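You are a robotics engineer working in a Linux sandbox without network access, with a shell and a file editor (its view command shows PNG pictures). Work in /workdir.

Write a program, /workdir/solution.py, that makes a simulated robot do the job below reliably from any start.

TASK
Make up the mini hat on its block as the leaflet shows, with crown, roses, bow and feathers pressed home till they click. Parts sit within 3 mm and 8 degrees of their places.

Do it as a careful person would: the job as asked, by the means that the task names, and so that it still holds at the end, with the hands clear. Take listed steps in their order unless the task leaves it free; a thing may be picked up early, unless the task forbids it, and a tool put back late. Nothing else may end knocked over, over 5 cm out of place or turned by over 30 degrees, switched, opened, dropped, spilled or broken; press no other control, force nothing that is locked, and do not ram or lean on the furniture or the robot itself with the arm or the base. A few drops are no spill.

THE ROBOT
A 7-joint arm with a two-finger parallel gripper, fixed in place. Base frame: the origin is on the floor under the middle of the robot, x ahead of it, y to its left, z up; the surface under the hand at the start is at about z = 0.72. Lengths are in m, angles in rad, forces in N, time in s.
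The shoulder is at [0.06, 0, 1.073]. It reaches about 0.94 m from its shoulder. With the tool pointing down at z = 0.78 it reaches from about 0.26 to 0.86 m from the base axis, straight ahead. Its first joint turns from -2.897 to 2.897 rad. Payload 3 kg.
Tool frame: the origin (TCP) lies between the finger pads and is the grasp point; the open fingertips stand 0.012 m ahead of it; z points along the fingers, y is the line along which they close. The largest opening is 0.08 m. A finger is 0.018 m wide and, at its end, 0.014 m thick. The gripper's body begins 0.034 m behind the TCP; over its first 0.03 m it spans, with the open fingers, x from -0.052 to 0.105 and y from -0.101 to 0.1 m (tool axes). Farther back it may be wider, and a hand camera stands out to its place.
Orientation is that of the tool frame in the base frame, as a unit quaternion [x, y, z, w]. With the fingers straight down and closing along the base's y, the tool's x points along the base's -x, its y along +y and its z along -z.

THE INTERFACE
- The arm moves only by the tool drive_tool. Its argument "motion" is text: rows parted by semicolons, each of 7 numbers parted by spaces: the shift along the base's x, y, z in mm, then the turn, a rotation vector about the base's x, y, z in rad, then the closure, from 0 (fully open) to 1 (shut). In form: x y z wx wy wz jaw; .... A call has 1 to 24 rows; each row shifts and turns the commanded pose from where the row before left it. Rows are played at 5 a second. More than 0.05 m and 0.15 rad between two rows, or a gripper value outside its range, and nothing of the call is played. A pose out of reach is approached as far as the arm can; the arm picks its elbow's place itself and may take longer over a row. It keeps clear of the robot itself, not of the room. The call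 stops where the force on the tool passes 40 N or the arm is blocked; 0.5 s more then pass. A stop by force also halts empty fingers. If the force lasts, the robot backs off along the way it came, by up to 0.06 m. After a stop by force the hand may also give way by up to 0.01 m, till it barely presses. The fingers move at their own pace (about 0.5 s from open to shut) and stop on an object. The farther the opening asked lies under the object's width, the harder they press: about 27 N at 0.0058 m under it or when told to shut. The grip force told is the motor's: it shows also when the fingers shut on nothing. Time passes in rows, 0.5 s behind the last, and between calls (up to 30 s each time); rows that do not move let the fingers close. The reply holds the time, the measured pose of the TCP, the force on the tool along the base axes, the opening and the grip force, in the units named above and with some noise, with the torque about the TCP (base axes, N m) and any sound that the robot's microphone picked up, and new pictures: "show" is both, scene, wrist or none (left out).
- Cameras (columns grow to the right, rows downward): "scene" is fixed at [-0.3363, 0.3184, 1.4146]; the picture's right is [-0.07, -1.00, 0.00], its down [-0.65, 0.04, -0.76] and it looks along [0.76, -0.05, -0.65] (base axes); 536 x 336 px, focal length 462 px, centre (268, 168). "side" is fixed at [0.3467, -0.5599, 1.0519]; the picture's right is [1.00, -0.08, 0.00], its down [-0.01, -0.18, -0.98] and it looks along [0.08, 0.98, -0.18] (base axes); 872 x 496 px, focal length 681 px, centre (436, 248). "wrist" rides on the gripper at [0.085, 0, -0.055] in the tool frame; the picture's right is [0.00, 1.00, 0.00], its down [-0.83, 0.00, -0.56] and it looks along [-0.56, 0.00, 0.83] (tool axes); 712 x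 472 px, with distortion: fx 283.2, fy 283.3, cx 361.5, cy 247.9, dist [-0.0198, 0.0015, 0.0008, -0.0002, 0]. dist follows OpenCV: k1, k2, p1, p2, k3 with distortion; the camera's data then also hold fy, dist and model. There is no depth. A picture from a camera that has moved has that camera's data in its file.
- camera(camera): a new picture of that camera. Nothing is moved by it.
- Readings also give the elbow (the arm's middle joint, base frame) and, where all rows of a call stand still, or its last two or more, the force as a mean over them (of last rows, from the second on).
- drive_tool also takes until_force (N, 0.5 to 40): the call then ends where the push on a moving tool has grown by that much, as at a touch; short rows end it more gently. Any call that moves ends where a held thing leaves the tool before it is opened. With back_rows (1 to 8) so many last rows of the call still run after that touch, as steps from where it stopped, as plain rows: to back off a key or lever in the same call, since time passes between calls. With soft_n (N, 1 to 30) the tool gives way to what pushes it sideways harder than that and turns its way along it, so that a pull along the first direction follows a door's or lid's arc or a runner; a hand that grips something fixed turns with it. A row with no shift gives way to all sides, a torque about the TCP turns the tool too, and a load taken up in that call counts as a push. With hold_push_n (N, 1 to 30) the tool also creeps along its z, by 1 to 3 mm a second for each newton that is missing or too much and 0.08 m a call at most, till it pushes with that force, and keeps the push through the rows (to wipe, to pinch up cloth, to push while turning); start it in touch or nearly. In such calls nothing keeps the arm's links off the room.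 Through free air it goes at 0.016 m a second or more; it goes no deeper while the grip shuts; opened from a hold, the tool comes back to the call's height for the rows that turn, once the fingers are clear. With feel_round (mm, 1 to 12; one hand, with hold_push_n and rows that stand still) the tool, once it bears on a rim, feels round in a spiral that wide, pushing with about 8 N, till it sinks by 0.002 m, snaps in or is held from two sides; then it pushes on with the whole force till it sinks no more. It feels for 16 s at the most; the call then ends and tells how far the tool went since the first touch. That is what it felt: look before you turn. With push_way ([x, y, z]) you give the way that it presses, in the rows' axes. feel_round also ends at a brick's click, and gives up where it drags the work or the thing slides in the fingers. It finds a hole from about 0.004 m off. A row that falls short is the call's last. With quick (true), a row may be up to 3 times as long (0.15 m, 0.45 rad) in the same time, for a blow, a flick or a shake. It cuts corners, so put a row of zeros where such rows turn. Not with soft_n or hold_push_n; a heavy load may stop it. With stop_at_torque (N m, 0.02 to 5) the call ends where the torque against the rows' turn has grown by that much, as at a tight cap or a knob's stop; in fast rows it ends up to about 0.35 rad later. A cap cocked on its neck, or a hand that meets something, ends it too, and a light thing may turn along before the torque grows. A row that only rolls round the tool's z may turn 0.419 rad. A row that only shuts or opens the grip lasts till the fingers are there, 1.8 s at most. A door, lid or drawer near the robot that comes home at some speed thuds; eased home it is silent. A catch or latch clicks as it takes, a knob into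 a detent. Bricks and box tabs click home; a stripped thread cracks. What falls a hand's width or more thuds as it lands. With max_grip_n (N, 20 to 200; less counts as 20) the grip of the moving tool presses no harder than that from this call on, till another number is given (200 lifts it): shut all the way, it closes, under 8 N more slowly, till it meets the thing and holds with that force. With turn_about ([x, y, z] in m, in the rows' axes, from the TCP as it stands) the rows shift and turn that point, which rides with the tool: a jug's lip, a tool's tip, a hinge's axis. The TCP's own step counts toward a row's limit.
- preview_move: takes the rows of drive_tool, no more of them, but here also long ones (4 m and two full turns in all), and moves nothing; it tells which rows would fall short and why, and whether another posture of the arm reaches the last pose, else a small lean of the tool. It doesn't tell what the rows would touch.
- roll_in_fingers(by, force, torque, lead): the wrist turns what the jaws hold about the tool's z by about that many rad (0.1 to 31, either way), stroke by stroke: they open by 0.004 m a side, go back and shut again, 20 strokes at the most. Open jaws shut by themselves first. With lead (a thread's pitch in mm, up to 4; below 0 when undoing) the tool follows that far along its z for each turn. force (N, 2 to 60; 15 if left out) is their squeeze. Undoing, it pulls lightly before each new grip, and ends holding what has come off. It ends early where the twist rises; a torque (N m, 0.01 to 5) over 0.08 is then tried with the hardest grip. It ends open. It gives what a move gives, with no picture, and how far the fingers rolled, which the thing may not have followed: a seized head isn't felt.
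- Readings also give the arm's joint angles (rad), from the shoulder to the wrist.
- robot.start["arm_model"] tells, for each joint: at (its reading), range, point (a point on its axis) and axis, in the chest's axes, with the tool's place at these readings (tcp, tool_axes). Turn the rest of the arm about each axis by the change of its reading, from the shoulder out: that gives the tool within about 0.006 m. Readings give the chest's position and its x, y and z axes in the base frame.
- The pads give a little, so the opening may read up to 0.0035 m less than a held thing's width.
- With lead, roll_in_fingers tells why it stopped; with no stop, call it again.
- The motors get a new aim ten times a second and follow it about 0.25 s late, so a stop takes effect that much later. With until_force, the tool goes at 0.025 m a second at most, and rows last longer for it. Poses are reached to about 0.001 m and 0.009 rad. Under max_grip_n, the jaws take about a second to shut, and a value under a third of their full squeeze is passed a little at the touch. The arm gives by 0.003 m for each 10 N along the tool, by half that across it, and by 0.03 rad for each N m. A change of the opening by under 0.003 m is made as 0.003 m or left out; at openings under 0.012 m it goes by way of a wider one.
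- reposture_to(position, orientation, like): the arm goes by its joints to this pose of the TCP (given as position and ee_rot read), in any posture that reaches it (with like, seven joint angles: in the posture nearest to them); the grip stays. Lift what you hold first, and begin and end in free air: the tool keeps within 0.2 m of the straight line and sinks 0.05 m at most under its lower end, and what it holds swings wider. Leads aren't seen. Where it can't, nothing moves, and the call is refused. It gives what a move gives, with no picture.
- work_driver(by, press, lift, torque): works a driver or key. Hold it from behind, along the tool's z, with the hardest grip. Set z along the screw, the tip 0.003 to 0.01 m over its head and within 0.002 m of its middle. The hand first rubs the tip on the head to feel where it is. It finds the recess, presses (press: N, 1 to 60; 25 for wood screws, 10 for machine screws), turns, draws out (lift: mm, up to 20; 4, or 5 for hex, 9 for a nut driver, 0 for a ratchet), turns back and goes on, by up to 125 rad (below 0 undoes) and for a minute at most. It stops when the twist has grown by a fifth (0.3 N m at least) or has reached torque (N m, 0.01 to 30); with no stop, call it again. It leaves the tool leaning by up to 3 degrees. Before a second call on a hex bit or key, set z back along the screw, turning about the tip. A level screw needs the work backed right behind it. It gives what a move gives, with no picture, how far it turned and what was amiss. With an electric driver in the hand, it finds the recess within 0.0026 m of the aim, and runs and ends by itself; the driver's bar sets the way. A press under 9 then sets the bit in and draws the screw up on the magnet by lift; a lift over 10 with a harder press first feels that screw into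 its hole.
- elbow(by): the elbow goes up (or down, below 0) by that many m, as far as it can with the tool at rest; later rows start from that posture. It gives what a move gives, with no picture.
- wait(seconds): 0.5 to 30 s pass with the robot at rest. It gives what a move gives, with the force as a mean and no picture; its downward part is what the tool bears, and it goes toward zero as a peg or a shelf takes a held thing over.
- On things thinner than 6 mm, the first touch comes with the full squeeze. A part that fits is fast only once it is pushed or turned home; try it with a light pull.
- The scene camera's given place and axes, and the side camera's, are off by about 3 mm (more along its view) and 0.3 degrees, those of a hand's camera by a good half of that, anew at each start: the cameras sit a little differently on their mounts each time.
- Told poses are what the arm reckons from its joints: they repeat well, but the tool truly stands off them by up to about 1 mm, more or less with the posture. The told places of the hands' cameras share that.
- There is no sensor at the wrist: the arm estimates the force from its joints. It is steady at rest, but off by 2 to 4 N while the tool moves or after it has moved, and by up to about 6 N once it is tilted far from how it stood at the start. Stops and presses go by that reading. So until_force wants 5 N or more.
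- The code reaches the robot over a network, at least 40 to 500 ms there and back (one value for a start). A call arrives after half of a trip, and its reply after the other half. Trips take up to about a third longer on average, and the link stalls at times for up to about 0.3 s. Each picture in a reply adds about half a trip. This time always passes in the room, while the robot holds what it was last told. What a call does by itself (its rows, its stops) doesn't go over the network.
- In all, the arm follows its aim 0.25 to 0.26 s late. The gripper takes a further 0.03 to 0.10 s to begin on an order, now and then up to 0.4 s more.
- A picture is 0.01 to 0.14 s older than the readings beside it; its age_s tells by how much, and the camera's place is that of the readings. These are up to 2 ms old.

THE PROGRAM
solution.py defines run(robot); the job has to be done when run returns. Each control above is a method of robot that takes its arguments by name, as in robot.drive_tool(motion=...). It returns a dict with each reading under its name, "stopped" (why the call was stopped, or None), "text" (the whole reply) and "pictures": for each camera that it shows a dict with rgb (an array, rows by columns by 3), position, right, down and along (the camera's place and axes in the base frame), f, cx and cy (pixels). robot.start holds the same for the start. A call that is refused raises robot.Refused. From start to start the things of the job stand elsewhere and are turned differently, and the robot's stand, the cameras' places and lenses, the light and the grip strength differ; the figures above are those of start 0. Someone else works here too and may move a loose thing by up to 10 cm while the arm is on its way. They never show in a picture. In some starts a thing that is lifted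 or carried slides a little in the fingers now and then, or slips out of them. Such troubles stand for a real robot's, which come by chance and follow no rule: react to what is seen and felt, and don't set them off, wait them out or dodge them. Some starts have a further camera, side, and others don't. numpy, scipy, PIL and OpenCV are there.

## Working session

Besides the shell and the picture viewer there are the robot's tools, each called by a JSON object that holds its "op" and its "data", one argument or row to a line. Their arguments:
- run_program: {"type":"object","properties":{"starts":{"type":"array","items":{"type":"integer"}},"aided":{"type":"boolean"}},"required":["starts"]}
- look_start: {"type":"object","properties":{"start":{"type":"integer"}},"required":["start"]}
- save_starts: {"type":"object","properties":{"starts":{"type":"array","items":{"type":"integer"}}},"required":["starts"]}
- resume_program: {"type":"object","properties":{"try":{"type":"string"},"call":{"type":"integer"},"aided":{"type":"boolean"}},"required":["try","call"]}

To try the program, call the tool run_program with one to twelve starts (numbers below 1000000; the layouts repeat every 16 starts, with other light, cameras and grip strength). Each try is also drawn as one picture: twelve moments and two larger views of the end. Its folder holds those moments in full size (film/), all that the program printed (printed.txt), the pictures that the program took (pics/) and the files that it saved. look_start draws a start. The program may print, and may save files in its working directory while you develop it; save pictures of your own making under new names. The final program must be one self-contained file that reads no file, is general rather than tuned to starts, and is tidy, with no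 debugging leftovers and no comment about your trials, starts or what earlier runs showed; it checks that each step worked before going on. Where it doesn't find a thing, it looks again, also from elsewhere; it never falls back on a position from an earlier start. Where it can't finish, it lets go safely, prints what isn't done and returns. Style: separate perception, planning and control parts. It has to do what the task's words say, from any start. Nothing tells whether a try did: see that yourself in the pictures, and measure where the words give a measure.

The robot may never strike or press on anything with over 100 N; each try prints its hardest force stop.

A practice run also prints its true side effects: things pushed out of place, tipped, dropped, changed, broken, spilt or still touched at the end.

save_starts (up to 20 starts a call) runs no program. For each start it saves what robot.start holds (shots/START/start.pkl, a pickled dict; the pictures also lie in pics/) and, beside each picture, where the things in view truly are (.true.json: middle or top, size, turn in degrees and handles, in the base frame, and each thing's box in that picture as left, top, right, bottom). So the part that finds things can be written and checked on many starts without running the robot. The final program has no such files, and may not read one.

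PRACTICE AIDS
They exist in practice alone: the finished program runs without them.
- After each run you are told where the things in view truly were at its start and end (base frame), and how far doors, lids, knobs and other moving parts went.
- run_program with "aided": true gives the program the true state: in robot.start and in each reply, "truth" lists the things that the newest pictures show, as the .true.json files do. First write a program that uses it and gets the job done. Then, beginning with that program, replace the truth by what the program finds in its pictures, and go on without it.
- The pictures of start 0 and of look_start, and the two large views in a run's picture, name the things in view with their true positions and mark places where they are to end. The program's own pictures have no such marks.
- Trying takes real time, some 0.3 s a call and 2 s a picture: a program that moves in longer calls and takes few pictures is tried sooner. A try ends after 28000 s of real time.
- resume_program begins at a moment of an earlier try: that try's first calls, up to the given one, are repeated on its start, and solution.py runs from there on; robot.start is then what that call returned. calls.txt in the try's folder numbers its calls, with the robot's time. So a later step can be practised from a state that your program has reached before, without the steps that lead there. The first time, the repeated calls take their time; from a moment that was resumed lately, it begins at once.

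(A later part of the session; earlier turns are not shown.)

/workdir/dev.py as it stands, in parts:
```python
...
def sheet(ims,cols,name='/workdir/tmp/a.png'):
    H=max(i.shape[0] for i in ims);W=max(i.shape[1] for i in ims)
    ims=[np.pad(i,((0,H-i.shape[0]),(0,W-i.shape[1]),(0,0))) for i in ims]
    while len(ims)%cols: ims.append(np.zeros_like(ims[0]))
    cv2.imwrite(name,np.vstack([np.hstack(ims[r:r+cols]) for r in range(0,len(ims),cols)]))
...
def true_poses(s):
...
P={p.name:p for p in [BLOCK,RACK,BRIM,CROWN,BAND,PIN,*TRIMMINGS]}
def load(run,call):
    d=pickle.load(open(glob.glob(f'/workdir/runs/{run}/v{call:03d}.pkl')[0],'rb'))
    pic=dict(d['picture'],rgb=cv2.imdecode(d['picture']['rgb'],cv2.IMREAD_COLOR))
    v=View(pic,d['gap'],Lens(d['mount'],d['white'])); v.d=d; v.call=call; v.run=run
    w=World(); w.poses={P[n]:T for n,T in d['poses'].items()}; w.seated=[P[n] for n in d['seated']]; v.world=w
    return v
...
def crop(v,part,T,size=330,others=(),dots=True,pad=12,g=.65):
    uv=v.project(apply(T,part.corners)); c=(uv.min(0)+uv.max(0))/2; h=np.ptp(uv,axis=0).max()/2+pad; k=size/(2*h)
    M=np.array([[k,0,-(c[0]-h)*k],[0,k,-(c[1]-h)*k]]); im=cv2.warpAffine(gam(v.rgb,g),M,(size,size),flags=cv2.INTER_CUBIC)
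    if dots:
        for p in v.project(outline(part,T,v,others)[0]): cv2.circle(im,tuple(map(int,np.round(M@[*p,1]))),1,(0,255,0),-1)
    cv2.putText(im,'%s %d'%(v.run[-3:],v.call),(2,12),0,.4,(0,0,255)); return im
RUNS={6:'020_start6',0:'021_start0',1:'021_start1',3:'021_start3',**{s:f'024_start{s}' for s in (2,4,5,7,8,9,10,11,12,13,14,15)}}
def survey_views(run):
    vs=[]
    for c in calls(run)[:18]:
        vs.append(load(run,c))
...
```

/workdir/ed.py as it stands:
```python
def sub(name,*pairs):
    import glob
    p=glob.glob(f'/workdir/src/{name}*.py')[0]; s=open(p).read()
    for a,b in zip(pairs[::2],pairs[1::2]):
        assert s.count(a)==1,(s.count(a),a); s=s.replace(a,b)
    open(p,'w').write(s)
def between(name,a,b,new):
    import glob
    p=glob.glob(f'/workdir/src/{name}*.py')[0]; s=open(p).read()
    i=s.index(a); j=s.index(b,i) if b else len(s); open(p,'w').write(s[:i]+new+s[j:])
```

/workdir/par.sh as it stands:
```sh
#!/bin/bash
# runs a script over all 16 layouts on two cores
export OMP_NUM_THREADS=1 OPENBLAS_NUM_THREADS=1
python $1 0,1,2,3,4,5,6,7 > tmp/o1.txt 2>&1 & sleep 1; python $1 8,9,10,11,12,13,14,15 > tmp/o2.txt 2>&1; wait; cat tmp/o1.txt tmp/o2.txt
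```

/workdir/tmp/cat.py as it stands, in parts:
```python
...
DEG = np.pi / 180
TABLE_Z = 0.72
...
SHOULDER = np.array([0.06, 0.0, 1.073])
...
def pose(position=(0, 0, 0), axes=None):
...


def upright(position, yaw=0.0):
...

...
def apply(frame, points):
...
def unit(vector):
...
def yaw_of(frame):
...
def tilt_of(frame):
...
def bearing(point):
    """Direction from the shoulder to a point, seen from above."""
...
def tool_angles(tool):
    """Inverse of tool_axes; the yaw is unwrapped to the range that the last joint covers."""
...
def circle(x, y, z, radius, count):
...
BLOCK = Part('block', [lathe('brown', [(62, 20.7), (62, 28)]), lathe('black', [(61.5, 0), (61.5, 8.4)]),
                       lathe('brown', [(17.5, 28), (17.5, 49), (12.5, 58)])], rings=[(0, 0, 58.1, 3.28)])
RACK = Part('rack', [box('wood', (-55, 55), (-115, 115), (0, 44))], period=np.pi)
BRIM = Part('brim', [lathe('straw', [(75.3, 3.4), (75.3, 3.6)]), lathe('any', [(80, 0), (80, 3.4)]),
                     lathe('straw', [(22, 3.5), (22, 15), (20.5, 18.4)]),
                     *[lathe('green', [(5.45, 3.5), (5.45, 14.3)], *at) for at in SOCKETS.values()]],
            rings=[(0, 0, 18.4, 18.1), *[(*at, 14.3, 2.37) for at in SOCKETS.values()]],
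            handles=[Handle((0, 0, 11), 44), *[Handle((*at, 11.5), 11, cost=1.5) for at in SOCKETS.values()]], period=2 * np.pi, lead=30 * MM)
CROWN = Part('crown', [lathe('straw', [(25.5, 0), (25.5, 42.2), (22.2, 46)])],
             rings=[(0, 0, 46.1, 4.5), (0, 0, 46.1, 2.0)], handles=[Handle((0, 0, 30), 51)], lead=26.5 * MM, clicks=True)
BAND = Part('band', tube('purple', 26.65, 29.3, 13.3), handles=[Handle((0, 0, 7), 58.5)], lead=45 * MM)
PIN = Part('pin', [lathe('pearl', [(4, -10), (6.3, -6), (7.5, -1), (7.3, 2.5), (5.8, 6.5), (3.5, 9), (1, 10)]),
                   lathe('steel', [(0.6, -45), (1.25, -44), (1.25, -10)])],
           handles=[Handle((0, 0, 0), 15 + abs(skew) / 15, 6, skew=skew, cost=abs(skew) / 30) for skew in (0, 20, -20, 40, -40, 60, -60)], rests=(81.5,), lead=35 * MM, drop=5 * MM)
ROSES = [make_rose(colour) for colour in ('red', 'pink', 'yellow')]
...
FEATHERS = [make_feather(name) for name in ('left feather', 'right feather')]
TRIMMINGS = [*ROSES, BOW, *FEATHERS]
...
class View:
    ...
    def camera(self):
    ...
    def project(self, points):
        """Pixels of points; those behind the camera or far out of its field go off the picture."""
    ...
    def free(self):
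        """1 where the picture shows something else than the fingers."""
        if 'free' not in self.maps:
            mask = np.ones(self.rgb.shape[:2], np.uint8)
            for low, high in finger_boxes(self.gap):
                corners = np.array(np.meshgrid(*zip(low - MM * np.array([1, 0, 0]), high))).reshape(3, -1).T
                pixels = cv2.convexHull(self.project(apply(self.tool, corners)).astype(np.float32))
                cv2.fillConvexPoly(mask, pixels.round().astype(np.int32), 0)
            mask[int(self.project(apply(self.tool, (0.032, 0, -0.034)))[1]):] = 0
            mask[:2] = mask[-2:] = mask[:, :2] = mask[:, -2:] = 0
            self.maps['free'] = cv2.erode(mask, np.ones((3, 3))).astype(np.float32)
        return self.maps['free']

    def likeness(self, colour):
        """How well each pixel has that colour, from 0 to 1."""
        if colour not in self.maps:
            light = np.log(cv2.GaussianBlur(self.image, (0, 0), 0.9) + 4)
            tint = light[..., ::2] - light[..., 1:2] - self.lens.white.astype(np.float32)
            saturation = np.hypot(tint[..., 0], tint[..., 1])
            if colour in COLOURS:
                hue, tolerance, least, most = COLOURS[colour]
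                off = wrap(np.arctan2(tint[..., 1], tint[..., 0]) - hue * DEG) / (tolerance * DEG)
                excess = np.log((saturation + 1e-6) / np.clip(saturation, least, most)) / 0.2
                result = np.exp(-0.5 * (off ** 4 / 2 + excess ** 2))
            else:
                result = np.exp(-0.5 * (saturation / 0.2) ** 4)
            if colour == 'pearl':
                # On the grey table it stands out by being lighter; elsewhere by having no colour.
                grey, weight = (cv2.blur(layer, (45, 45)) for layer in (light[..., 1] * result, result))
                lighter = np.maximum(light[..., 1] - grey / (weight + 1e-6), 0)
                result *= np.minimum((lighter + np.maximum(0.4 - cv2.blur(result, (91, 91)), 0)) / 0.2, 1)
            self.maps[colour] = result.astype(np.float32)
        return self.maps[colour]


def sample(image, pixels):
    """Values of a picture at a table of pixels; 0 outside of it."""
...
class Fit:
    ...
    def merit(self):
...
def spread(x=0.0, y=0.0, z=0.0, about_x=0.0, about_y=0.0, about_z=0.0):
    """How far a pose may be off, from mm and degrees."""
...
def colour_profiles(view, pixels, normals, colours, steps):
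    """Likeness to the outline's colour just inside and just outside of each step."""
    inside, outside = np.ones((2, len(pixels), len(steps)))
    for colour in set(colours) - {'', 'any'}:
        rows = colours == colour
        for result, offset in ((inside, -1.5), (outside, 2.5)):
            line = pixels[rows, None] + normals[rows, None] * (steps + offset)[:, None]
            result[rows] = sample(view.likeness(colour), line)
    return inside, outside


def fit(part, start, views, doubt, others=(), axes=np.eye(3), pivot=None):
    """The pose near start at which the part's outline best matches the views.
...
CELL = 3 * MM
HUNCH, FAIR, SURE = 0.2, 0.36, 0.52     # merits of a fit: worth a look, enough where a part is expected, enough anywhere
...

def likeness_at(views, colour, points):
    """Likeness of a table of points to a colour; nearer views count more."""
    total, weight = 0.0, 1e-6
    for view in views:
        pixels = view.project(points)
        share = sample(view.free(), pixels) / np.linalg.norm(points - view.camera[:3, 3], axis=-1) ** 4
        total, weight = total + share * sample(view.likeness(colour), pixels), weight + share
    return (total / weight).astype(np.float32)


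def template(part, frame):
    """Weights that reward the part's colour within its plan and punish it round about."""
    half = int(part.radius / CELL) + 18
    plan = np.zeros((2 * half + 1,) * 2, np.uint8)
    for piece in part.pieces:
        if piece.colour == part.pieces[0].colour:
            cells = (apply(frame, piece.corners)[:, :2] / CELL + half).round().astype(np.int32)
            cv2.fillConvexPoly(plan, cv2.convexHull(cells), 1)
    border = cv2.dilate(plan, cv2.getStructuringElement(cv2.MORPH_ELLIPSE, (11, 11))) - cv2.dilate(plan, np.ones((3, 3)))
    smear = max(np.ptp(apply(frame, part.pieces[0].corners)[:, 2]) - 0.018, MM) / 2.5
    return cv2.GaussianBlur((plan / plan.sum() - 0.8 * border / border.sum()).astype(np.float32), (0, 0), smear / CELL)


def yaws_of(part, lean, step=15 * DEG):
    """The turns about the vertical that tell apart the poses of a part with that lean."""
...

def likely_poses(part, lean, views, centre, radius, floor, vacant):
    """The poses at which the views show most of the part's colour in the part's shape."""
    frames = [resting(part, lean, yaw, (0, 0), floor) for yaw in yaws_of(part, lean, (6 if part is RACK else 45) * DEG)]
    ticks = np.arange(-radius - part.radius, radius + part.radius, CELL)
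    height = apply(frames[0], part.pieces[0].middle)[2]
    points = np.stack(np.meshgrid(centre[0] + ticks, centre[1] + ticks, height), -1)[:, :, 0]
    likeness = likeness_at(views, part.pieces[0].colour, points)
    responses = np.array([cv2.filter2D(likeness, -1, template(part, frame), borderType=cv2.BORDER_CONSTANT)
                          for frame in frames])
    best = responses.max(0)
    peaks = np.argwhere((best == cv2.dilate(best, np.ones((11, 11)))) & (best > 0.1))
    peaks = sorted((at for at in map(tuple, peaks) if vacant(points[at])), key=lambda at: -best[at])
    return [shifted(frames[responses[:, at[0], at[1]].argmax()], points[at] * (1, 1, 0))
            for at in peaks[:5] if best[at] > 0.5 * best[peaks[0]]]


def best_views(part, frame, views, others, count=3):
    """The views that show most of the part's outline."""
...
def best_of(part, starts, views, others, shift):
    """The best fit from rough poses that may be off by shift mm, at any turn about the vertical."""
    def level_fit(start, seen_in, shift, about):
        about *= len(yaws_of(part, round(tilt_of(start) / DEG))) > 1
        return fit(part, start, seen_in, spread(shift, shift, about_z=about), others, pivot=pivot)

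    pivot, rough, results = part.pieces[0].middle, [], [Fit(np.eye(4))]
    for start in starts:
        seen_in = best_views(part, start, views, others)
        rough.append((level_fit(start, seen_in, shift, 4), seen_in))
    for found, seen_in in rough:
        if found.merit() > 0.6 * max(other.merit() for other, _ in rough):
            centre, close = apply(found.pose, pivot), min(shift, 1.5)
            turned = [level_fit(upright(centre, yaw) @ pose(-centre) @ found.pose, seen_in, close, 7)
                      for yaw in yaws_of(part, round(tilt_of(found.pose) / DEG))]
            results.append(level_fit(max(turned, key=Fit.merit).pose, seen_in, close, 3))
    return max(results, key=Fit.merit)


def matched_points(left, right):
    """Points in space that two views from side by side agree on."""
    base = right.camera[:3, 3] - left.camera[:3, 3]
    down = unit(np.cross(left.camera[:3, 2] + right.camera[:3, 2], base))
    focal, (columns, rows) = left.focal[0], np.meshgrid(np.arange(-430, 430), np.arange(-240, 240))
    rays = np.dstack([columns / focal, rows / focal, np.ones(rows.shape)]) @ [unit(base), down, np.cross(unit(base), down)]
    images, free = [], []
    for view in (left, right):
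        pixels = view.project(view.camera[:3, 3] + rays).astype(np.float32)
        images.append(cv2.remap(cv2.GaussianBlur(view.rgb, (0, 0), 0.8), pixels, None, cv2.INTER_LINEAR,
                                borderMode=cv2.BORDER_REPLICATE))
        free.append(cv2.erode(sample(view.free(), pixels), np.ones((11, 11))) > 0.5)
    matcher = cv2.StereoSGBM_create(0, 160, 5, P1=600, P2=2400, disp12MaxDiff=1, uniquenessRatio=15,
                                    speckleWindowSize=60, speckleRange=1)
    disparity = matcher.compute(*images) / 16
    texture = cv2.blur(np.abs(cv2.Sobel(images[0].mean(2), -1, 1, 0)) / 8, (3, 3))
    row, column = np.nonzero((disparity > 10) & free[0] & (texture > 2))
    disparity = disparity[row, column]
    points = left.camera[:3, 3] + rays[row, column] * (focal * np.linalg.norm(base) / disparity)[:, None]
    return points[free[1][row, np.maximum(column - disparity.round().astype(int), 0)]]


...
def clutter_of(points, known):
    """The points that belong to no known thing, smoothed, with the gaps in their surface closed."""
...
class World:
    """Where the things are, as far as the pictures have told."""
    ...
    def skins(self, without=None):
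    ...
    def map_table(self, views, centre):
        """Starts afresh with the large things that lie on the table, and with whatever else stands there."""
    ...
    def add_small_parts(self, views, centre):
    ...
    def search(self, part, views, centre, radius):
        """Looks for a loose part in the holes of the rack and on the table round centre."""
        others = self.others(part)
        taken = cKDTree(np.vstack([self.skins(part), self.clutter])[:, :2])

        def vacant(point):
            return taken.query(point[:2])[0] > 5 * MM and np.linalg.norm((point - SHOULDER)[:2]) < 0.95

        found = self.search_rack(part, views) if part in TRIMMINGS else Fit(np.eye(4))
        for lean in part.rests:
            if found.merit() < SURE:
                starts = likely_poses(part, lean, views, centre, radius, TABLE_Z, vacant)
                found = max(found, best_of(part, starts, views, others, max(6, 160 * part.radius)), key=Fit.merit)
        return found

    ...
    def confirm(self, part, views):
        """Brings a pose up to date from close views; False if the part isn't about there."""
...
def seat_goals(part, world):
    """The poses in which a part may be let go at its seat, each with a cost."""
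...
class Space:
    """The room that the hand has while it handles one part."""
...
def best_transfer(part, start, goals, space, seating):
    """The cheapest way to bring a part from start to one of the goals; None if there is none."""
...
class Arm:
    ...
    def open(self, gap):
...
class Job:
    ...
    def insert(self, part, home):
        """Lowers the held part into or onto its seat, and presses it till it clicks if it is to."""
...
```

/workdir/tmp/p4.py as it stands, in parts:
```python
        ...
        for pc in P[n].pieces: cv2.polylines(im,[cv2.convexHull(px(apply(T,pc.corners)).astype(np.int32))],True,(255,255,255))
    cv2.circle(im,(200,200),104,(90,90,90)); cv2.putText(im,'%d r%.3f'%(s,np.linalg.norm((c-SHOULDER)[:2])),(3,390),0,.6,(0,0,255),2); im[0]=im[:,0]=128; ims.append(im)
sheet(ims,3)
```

View /workdir/tmp/a.png

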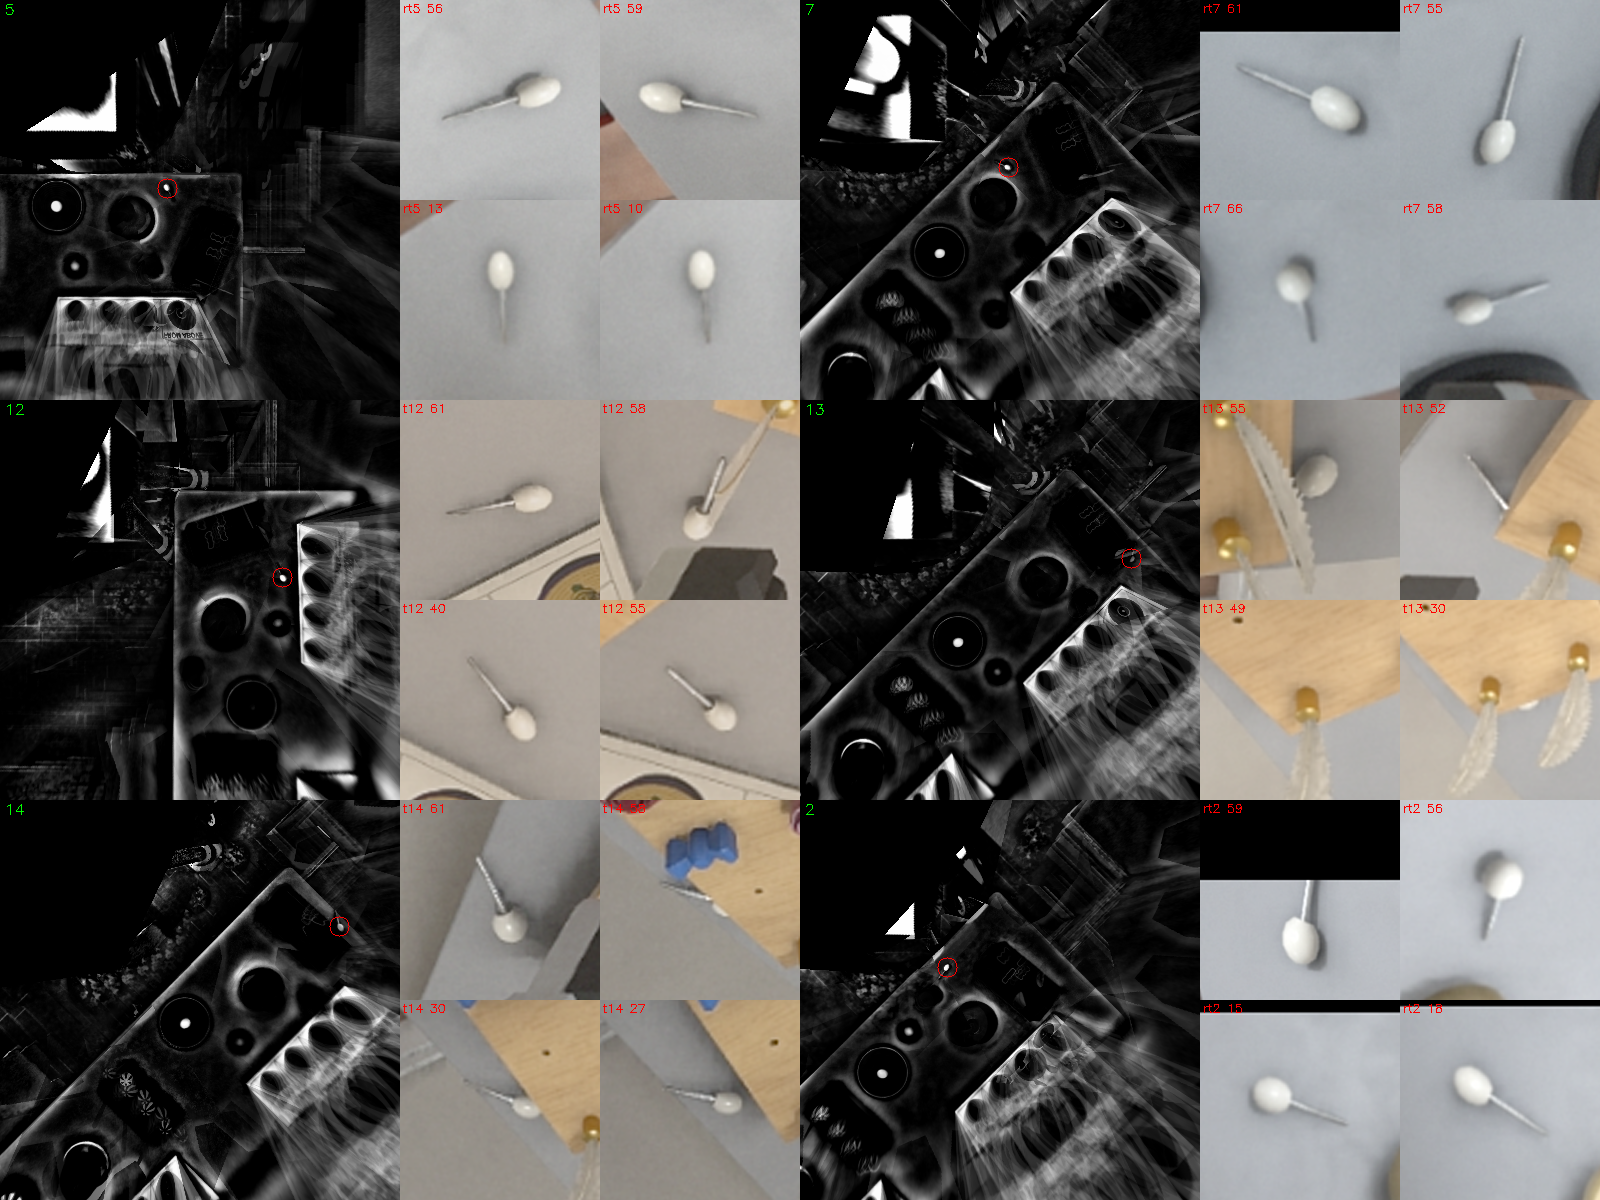

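```bash
cd /workdir && cat > tmp/e3.py <<'E'
import sys; sys.path.insert(0,'.')
from ed import *
sub('20','''            self.maps[colour] = result.astype(np.float32)
        return self.maps[colour]
''','''            self.maps[colour] = (result * 255).astype(np.uint8)
        return sample(self.maps[colour], pixels) / 255
''','''    def likeness(self, colour):
        """How well each pixel has that colour, from 0 to 1."""''','''    def uncovered(self, things):
        """1 where the picture shows neither the fingers nor one of the things."""
        mask = self.free().copy()
        for part, frame in things:
            for piece in part.pieces:
                self.blank(mask, apply(frame, piece.corners))
        return mask

    def blank(self, mask, corners):
        cv2.fillConvexPoly(mask, cv2.convexHull(self.project(corners).round().astype(np.int32)), 0)

    def likeness(self, colour, pixels):
        """How well each of a table of pixels has that colour, from 0 to 1."""''',
'''                pixels = cv2.convexHull(self.project(apply(self.tool, corners)).astype(np.float32))
                cv2.fillConvexPoly(mask, pixels.round().astype(np.int32), 0)
''','''                self.blank(mask, apply(self.tool, corners))
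''')
sub('30','sample(view.likeness(colour), line)','view.likeness(colour, line)')
between('40','def likeness_at','def template','''def likeness_at(views, colour, points, others=()):
    """Likeness of a table of points to a colour, in the views where nothing hides them; nearer views count more."""
    total, weight = 0.0, 1.0
    for view in views:
        pixels = view.project(points)
        share = sample(view.uncovered(others), pixels) / np.linalg.norm(points - view.camera[:3, 3], axis=-1) ** 4
        total, weight = total + share * view.likeness(colour, pixels), weight + share
    return (total / weight).astype(np.float32)


''')
sub('40','def likely_poses(part, lean, views, centre, radius, floor, vacant):','def likely_poses(part, lean, views, others, centre, radius, floor, vacant):',
'likeness_at(views, part.pieces[0].colour, points)','likeness_at(views, part.pieces[0].colour, points, others)',
'likely_poses(part, lean, views, centre, radius, TABLE_Z, vacant)','likely_poses(part, lean, views, others, centre, radius, TABLE_Z, vacant)',
'np.linalg.norm((point - SHOULDER)[:2]) < 0.95','0.26 < np.linalg.norm((point - SHOULDER)[:2]) < 0.95',
'for at in peaks[:5] if best[at] > 0.5 * best[peaks[0]]]','for at in peaks[:6] if best[at] > 0.4 * best[peaks[0]]]')
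E
python tmp/e3.py; cat > tmp/s2.py <<'E'
import sys; sys.path.insert(0,'.')
from dev import *
import resource
_s=World.search
def search(s,part,*a):
    f=_s(s,part,*a); s.m[part]=f; return f
World.search=search
for s in map(int,sys.argv[1].split(',')):
    t0=time.time(); vs=survey_views(RUNS[s]); TP=true_poses(s); w=World(); w.m={}
    d=pickle.load(open(f'shots/{s}/start.pkl','rb'))['pictures']['scene']; mid=d['position']+d['along']*(TABLE_Z-d['position'][2])/d['along'][2]
    n=sum(not v.d['poses'] for v in vs); far=vs[:n]; close=[v for v in vs[n:] if 'red rose' not in v.d['poses']]
    w.map_table(far,mid); w.confirm(RACK,close); w.add_small_parts(far+close,mid)
    line='%2d n%d+%d'%(s,len(far),len(close))
    for p,f in w.m.items():
        cands=[TP[k] for k in TP if k.split()[-1]==p.name.split()[-1] and ('feather' in k or k==p.name)]
        e=min(np.linalg.norm((f.pose-T)[:2,3]) for T in cands)*1000
        if e>3 or f.merit()<.52 or p is PIN: line+=' [%s e%.0f m%.2f s%.2f]'%(p.name,e,f.merit(),f.support)
    print(line,'%.0fs %dMB'%(time.time()-t0,resource.getrusage(0).ru_maxrss/1024),flush=True)
    pickle.dump(dict(raised=w.raised,clutter=w.clutter,poses={p.name:T for p,T in w.poses.items()}),open(f'tmp/w{s}.pkl','wb'))
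E
./par.sh tmp/s2.py
```

```text
 0 n14+4 [yellow rose e1 m0.51 s0.53] [pin e0 m0.71 s0.72] 31s 387MB
 1 n14+4 [pin e1 m0.72 s0.79] 31s 462MB
 2 n14+4 [rack e6 m0.68 s0.74] [pin e1 m0.50 s0.55] 35s 485MB
 3 n14+4 [red rose e1 m0.48 s0.53] [pink rose e1 m0.46 s0.49] [pin e534 m0.52 s0.60] 36s 485MB
 4 n14+4 [pin e1 m0.70 s0.75] 38s 513MB
 5 n14+4 [pin e0 m0.65 s0.70] 33s 513MB
 6 n14+4 [pin e0 m0.67 s0.73] 23s 513MB
 7 n14+4 [right feather e2 m0.50 s0.57] [pin e0 m0.65 s0.70] 31s 523MB
 8 n14+4 [pin e1 m0.65 s0.71] 34s 487MB
 9 n12+4 [yellow rose e1 m0.49 s0.50] [pin e0 m0.65 s0.69] 28s 487MB
10 n14+4 [pin e171 m0.43 s0.48] 29s 487MB
11 n14+4 [crown e4 m0.61 s0.64] [band e1 m0.47 s0.48] [pin e1 m0.68 s0.69] 37s 518MB
12 n14+4 [pin e1 m0.64 s0.68] 39s 518MB
13 n14+4 [band e3 m0.63 s0.63] [pin e805 m0.47 s0.52] 33s 527MB
Traceback (most recent call last):
  File "/workdir/tmp/s2.py", line 12, in <module>
    w.map_table(far,mid); w.confirm(RACK,close); w.add_small_parts(far+close,mid)
                          ~~~~~~~~~^^^^^^^^^^^^
  File "/workdir/tmp/cat.py", line 829, in confirm
    frame = self.poses[part]
            ~~~~~~~~~~^^^^^^
KeyError: Part(name='rack', pieces=[<dev.Piece object at 0x7f50a07429e0>], rings=[], handles=[], rests=(0,), rest_axis=(0, 1, 0), period=3.141592653589793, lead=0.0, drop=0.0, clicks=False)
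```

```bash
cd /workdir && grep "search rack" runs/024_start14/log.txt | head -3; cat > tmp/s3.py <<'E'
import sys; sys.path.insert(0,'.')
from dev import *
import dev
ims=[]
_b=dev.best_of
def bo(part,starts,views,others,shift):
    for st in starts:
        f=_b(part,[st],views,others,shift); print('  cand',(st[:2,3]*1000).round(),'->',(f.pose[:2,3]*1000).round(),'y%.0f m%.2f s%.2f c%.2f n%d'%(yaw_of(f.pose)/DEG,f.merit(),f.support,f.colour,f.seen))
    f=_b(part,starts,views,others,shift)
    for v in best_views(part,f.pose,views,others): ims.append(crop(v,part,f.pose,250,others,pad=20))
    return f
dev.best_of=bo
for s in (3,10,13,14):
    vs=survey_views(RUNS[s]); TP=true_poses(s); w=World()
    d=pickle.load(open(f'shots/{s}/start.pkl','rb'))['pictures']['scene']; mid=d['position']+d['along']*(TABLE_Z-d['position'][2])/d['along'][2]
    if s==14: print(s,TP['rack'][:2,3],yaw_of(TP['rack'])/DEG); w.search(RACK,vs[:14],mid,.55); continue
    W=pickle.load(open(f'tmp/w{s}.pkl','rb')); w.poses={P[n]:T for n,T in W['poses'].items() if n!='pin'}; w.clutter=W['clutter']
    print(s,TP['pin'][:2,3],'clutter dist',np.linalg.norm(w.clutter[:,:2]-TP['pin'][:2,3],axis=1).min()); w.search(PIN,vs,mid,.55)
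sheet(ims,6)
E
python tmp/s3.py
```

```text
  search rack [221.9 703.5 720.0 y134.9 t0.0] m0.33 (3.9s)
  search rack [204.3 764.0 720.0 y45.7 t0.0] m0.19 (0.7s)
  search rack [688.9 91.4 720.0 y-138.1 t0.0] m0.30 (4.2s)
3 [0.55 0.4 ] clutter dist 0.03982845047435789
  cand [328. -92.] -> [330. -96.] y80 m0.48 s0.57 c0.77 n24
  cand [328. -92.] -> [330. -91.] y70 m0.52 s0.60 c0.80 n24
  cand [550. 400.] -> [550. 395.] y50 m0.67 s0.73 c0.84 n116
  cand [550. 400.] -> [550. 395.] y52 m0.63 s0.68 c0.86 n138
  cand [407. 598.] -> [411. 596.] y156 m0.45 s0.48 c0.89 n107
  cand [282. 341.] -> [283. 355.] y-176 m0.19 s0.25 c0.58 n118
10 [0.4  0.54] clutter dist 0.006567798925211635
  cand [400. 538.] -> [400. 538.] y122 m0.63 s0.69 c0.85 n174
  cand [400. 538.] -> [400. 538.] y122 m0.66 s0.71 c0.86 n160
  cand [305. 682.] -> [311. 684.] y139 m0.43 s0.48 c0.83 n99
  cand [301. 328.] -> [299. 323.] y-89 m0.31 s0.33 c0.89 n116
  cand [301. 328.] -> [301. 330.] y-90 m0.37 s0.41 c0.80 n128
  cand [191. 277.] -> [184. 277.] y130 m0.29 s0.34 c0.70 n133
13 [0.79 0.27] clutter dist 0.08006141456125687
  cand [248. 876.] -> [248. 869.] y-45 m0.47 s0.52 c0.80 n60
  cand [356.  62.] -> [355.  63.] y-75 m0.38 s0.41 c0.87 n26
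  cand [356.  62.] -> [359.  64.] y-90 m0.41 s0.44 c0.87 n26
  cand [395. -86.] -> [401. -82.] y68 m0.41 s0.48 c0.85 n23
  cand [504.  25.] -> [506.  23.] y-154 m0.17 s0.23 c0.52 n161
  cand [504.  25.] -> [502.  25.] y41 m0.23 s0.30 c0.55 n126
14 [0.69 0.18] -48.0
  cand [722. 204.] -> [738. 217.] y132 m0.36 s0.47 c0.57 n270
  cand [221. 696.] -> [222. 704.] y135 m0.32 s0.45 c0.52 n270
  cand [155. 672.] -> [144. 705.] y46 m0.24 s0.36 c0.46 n270
  cand [242. 762.] -> [202. 765.] y-135 m0.25 s0.36 c0.48 n270
  cand [650. 114.] -> [689.  92.] y42 m0.30 s0.47 c0.41 n270
  cand [806. 465.] -> [841. 469.] y102 m0.15 s0.33 c0.20 n270
```

View /workdir/tmp/a.png

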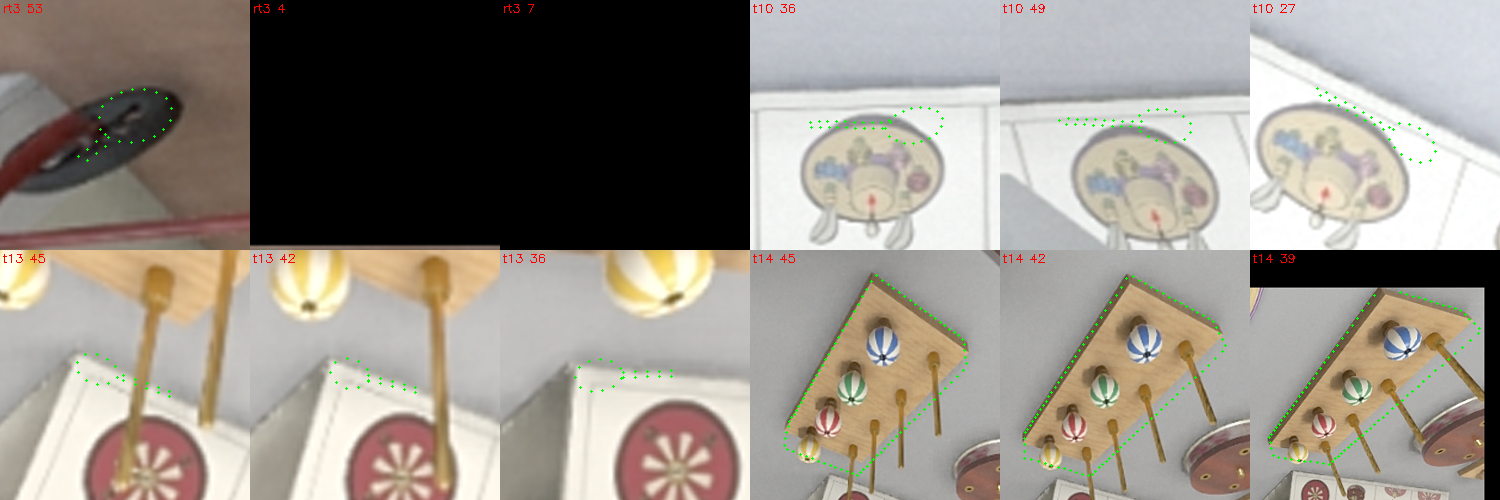

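```bash
cd /workdir && cat > tmp/s4.py <<'E'
import sys; sys.path.insert(0,'.')
from dev import *
ims=[]
for s in (14,2):
    vs=survey_views(RUNS[s])[:14]; T=true_poses(s)['rack']; c=T[:2,3]
    for z in (.742,.764):
        ticks=np.arange(-.2,.2,.001); pts=np.stack(np.meshgrid(c[0]+ticks,c[1]+ticks,z),-1)[:,:,0]
        L=likeness_at(vs,'wood',pts); im=cv2.cvtColor((L*255).astype(np.uint8),cv2.COLOR_GRAY2BGR)
        cv2.polylines(im,[cv2.convexHull(((apply(T,RACK.corners)[:,:2]-c+.2)*1000).astype(np.int32))],True,(0,0,255)); ims.append(im)
    for v in best_views(RACK,T,vs,[])[:2]: ims.append(crop(v,RACK,T,400))
    print(fit(RACK,T,best_views(RACK,T,vs,[]),spread(1,1,about_z=1)))
sheet(ims,4)
E
python tmp/s4.py | grep -o "support.*"
```

```text
support=np.float64(0.8588069948608673), colour=np.float64(0.8660004542357485), seen=259)
support=np.float64(0.8365658668942828), colour=np.float64(0.8604357298474946), seen=270)
```

View /workdir/tmp/a.png

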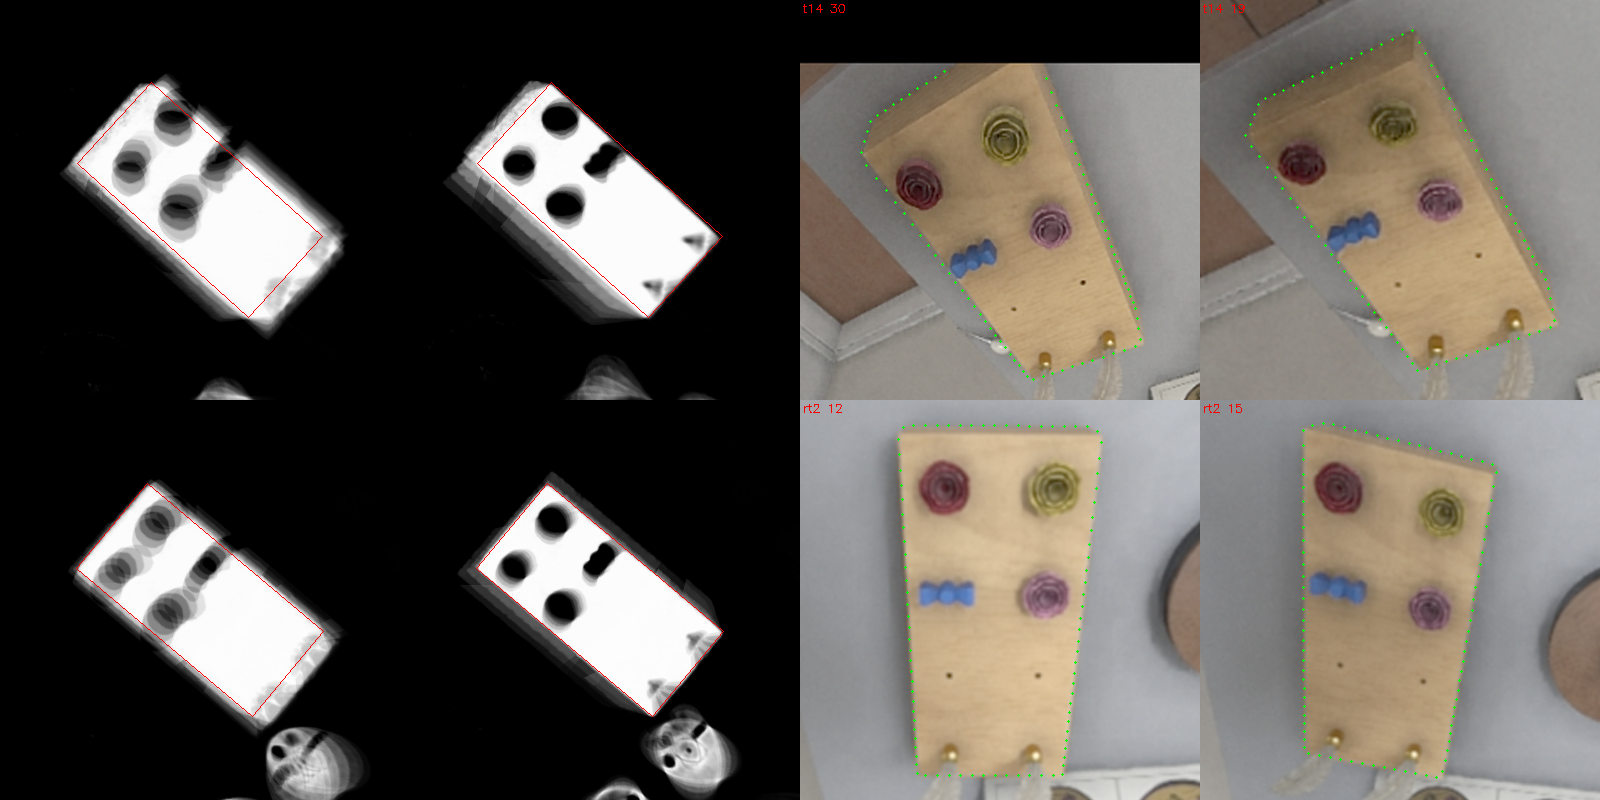

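```bash
cd /workdir && cat > tmp/e4.py <<'E'
import sys; sys.path.insert(0,'.')
from ed import *
sub('40','''    responses = np.array(''','''    likeness = cv2.morphologyEx(likeness, cv2.MORPH_CLOSE, np.ones((int(0.15 * part.radius / CELL) * 2 + 1,) * 2))
    responses = np.array(''',
'''    peaks = np.argwhere((best == cv2.dilate(best, np.ones((11, 11)))) & (best > 0.1))''',
'''    peaks = np.argwhere((best == cv2.dilate(best, np.ones((11, 11)))) & (best > 0.1))''')
between('40','    pivot, rough, results =','def matched_points','''    pivot, close, best = part.pieces[0].middle, min(shift, 1.5), Fit(np.eye(4))
    for start in starts:
        seen_in = best_views(part, start, views, others)
        rough = level_fit(start, seen_in, shift, 4).pose
        centre = apply(rough, pivot)
        turned = max((level_fit(upright(centre, yaw) @ pose(-centre) @ rough, seen_in, close, 7)
                      for yaw in yaws_of(part, round(tilt_of(rough) / DEG))), key=Fit.merit)
        for doubt in (close, max(close, shift / 2)):
            found = level_fit(turned.pose, seen_in, doubt, 3)
            found.support *= min(1, found.seen / 60)
            best = max(best, found, key=Fit.merit)
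        if best.merit() > SURE + 0.15:
            break
    return best


''')
E
python tmp/e4.py; ./par.sh tmp/s2.py; python - <<'E'
import re,glob,collections,numpy as np
D=collections.defaultdict(list)
for f in sorted(glob.glob('/workdir/runs/02[014]*/log.txt')):
    seen=set()
    for l in open(f):
        m=re.match(r'  (confirm\w*) (.*?) (True|False) .*m(\S+)\(s(\S+) c(\S+) n(\d+)\) err\((\S+) (\S+) (\S+)\)',l)
        if m:
            e=np.linalg.norm([float(m[i]) for i in (8,9,10)]); k=(m[1][7:9],m[2].split()[-1],e<4.5)
            D[k].append((float(m[5]),float(m[6]),int(m[7])))
for k in sorted(D):
    a=np.array(D[k])
    if k[2]: print(k,len(a),'s min/med',a[:,0].min(),np.median(a[:,0]),'c',a[:,1].min(),np.median(a[:,1]),'n',a[:,2].min())
    else: print('  NEG',k,D[k][:8])
E
```

```text
 0 n14+4 [yellow rose e1 m0.51 s0.52] [pin e0 m0.70 s0.72] 31s 386MB
 1 n14+4 [pin e1 m0.72 s0.79] 35s 460MB
 2 n14+4 [rack e6 m0.69 s0.74] [pin e1 m0.52 s0.60] 39s 484MB
 3 n14+4 [red rose e1 m0.48 s0.52] [pink rose e1 m0.46 s0.49] [pin e0 m0.68 s0.74] 40s 484MB
 4 n14+4 [pin e1 m0.70 s0.75] 37s 512MB
 5 n14+4 [pin e0 m0.65 s0.71] 37s 512MB
 6 n14+4 [pin e0 m0.67 s0.73] 35s 519MB
 7 n14+4 [right feather e2 m0.45 s0.52] [pin e0 m0.65 s0.70] 38s 539MB
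 8 n14+4 [pin e1 m0.66 s0.72] 41s 485MB
 9 n12+4 [yellow rose e1 m0.48 s0.49] [pin e0 m0.65 s0.69] 39s 485MB
10 n14+4 [pin e1 m0.66 s0.71] 39s 485MB
11 n14+4 [crown e4 m0.61 s0.64] [band e1 m0.47 s0.48] [pin e1 m0.68 s0.69] 38s 520MB
12 n14+4 [pin e1 m0.65 s0.69] 43s 520MB
13 n14+4 [band e3 m0.63 s0.63] [pin e805 m0.47 s0.53] 39s 525MB
14 n14+4 [band e4 m0.67 s0.68] [pink rose e2 m0.45 s0.50] [pin e2 m0.66 s0.73] 41s 525MB
15 n14+4 [pin e1 m0.67 s0.72] 35s 525MB
('', 'band', np.True_) 15 s min/med 0.75 0.8 c 0.55 1.0 n 80.0
('', 'block', np.True_) 15 s min/med 0.57 0.95 c 0.92 0.98 n 27.0
('', 'bow', np.True_) 12 s min/med 0.6 0.745 c 0.88 0.915 n 59.0
  NEG ('', 'brim', np.False_) [(0.1, 0.13, 466), (0.09, 0.1, 469), (0.22, 0.09, 473), (0.14, 0.14, 466)]
('', 'brim', np.True_) 109 s min/med 0.53 0.68 c 0.64 0.75 n 167.0
  NEG ('', 'crown', np.False_) [(0.23, 1.0, 110), (0.29, 0.47, 78)]
('', 'crown', np.True_) 18 s min/med 0.66 0.82 c 0.92 0.98 n 78.0
  NEG ('', 'feather', np.False_) [(0.11, 0.53, 77)]
('', 'feather', np.True_) 128 s min/med 0.4 0.6 c 0.21 0.295 n 76.0
  NEG ('', 'pin', np.False_) [(0.11, 0.07, 77), (0.21, 0.28, 51), (0.33, 0.64, 88), (0.12, 0.01, 78), (0.11, 0.01, 78), (0.35, 0.46, 102), (0.31, 0.64, 88), (0.11, 0.02, 77)]
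('', 'pin', np.True_) 22 s min/med 0.42 0.775 c 0.7 0.885 n 44.0
('', 'rack', np.True_) 144 s min/med 0.7 0.83 c 0.8 0.91 n 158.0
('', 'rose', np.True_) 36 s min/med 0.46 0.6 c 0.81 0.93 n 54.0
('_s', 'band', np.True_) 13 s min/med 0.57 0.8 c 0.4 0.7 n 89.0
('_s', 'bow', np.True_) 11 s min/med 0.55 0.68 c 0.88 0.94 n 45.0
  NEG ('_s', 'brim', np.False_) [(0.35, 0.64, 425)]
('_s', 'brim', np.True_) 13 s min/med 0.51 0.68 c 0.7 0.75 n 322.0
  NEG ('_s', 'crown', np.False_) [(0.26, 1.0, 117)]
('_s', 'crown', np.True_) 12 s min/med 0.72 0.79 c 0.99 1.0 n 116.0
('_s', 'feather', np.True_) 20 s min/med 0.5 0.625 c 0.45 0.715 n 81.0
('_s', 'pin', np.True_) 5 s min/med 0.73 0.76 c 0.22 0.37 n 36.0
('_s', 'rose', np.True_) 36 s min/med 0.49 0.635 c 0.7 0.93 n 55.0
```

```bash
cd /workdir && cat >> dev.py <<'E'
def desc(T): y,l=tool_angles(T); return 'r%.2f y%d t%d'%(np.linalg.norm((T[:3,3]-SHOULDER)[:2]),(y-bearing(T[:3,3]))/DEG,np.linalg.norm(l)/DEG)
def world_of(s):
    W=pickle.load(open(f'/workdir/tmp/w{s}.pkl','rb')); w=World(); w.raised=W['raised']; w.poses={P[n]:T for n,T in true_poses(s).items()}; w.clutter=clutter_of(w.raised,w.skins())
    w.on_table=[p for k in (BLOCK,BRIM,CROWN,BAND,RACK) for p in apply(w.poses[k],k.corners)]
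    return w
E
cat > tmp/p5.py <<'E'
import sys; sys.path.insert(0,'.')
from dev import *
for s in map(int,sys.argv[1].split(',')):
    w=world_of(s); line='%2d'%s; t0=time.time(); extra=''
    for part in (BRIM,CROWN,BAND,*TRIMMINGS,PIN):
        if part in (BRIM,ROSES[0],FEATHERS[0],PIN):
            sp=Space(w,PIN); st=w.poses[PIN]; pl=best_transfer(PIN,st,[(st,0)],sp,False); line+=' %4.1f'%pl.cost+('s' if pl.handle.skew else ' ') if pl else '  --  '
        sp=Space(w,part); seats=seat_goals(part,w); st=w.poses[part]
        pl=best_transfer(part,st,seats,sp,True)
        if pl is None: extra+=' NO '+part.name
        elif pl.cost>2.5: extra+=' [%s c%.1f %s > %s]'%(part.name,pl.cost,desc(st@pl.grip),desc(pl.goal@pl.grip))
        w.poses[part]=pl.goal if pl else seats[0][0]
    print(line,extra,'%.0fs'%(time.time()-t0),flush=True)
E
./par.sh tmp/p5.py
cat > tmp/p6.py <<'E'
import sys; sys.path.insert(0,'.')
from dev import *
ims=[]
for s in (9,10,13,14,7,11):
    w=world_of(s); c=w.poses[PIN][:2,3]; im=np.full((500,500,3),255,np.uint8)
    def dr(pts,col,r=1):
        for p in pts[np.argsort(pts[:,2])]:
            q=(p[:2]-c)*1250+250; cv2.circle(im,(int(q[0]),int(500-q[1])),r,col(p[2]-.72),-1)
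    dr(w.skins(),lambda h:(200-int(h*1400),150,0)); dr(w.clutter,lambda h:(0,int(np.clip(255-h*1200,0,255)),255) if h>.03 else (255,0,255),2)
    d=unit((SHOULDER[:2]-c)); cv2.arrowedLine(im,(250,250),(int(250+d[0]*100),int(250-d[1]*100)),(0,0,0)); cv2.putText(im,'%d r%.3f'%(s,np.linalg.norm(c-SHOULDER[:2])),(5,20),0,.6,(0,0,0)); ims.append(im)
sheet(ims,3)
E
python tmp/p6.py
```

```text
 0  1.0   1.0   1.0   1.0   [pin c6.5 r0.61 y190 t37 > r0.38 y-61 t45] 4s
 1  1.0   0.9   0.9   0.9   NO pin 5s
 2  0.9   0.9   0.9   0.9   NO pin 6s
 3  1.3   1.4   1.4   2.1s  NO pin 5s
 4  3.1s  3.1s  1.5   1.5   NO pin 6s
 5  0.9   1.7   2.5s  3.1s  NO pin 5s
 6  2.8s  2.8s  2.8s  2.8s  NO pin 7s
 7  2.3s  3.8s  4.9s  4.9s  NO band NO pin 9s
 8  2.0   2.0   1.4   1.4   NO pin 5s
 9  --    --    --    --    NO pin 5s
10  --    --    --    --    NO pin 7s
11  --    --    --    3.3s  NO pin 7s
12  3.4s  3.4s  3.4s  3.4s  [brim c4.3 r0.82 y-2 t12 > r0.57 y16 t12] NO pin 6s
13  --    --    --    5.4s  NO pin 7s
14  --    --    --    4.2s  NO pin 7s
15  3.7s  3.7s  3.7s  4.0s  NO pin 7s
```

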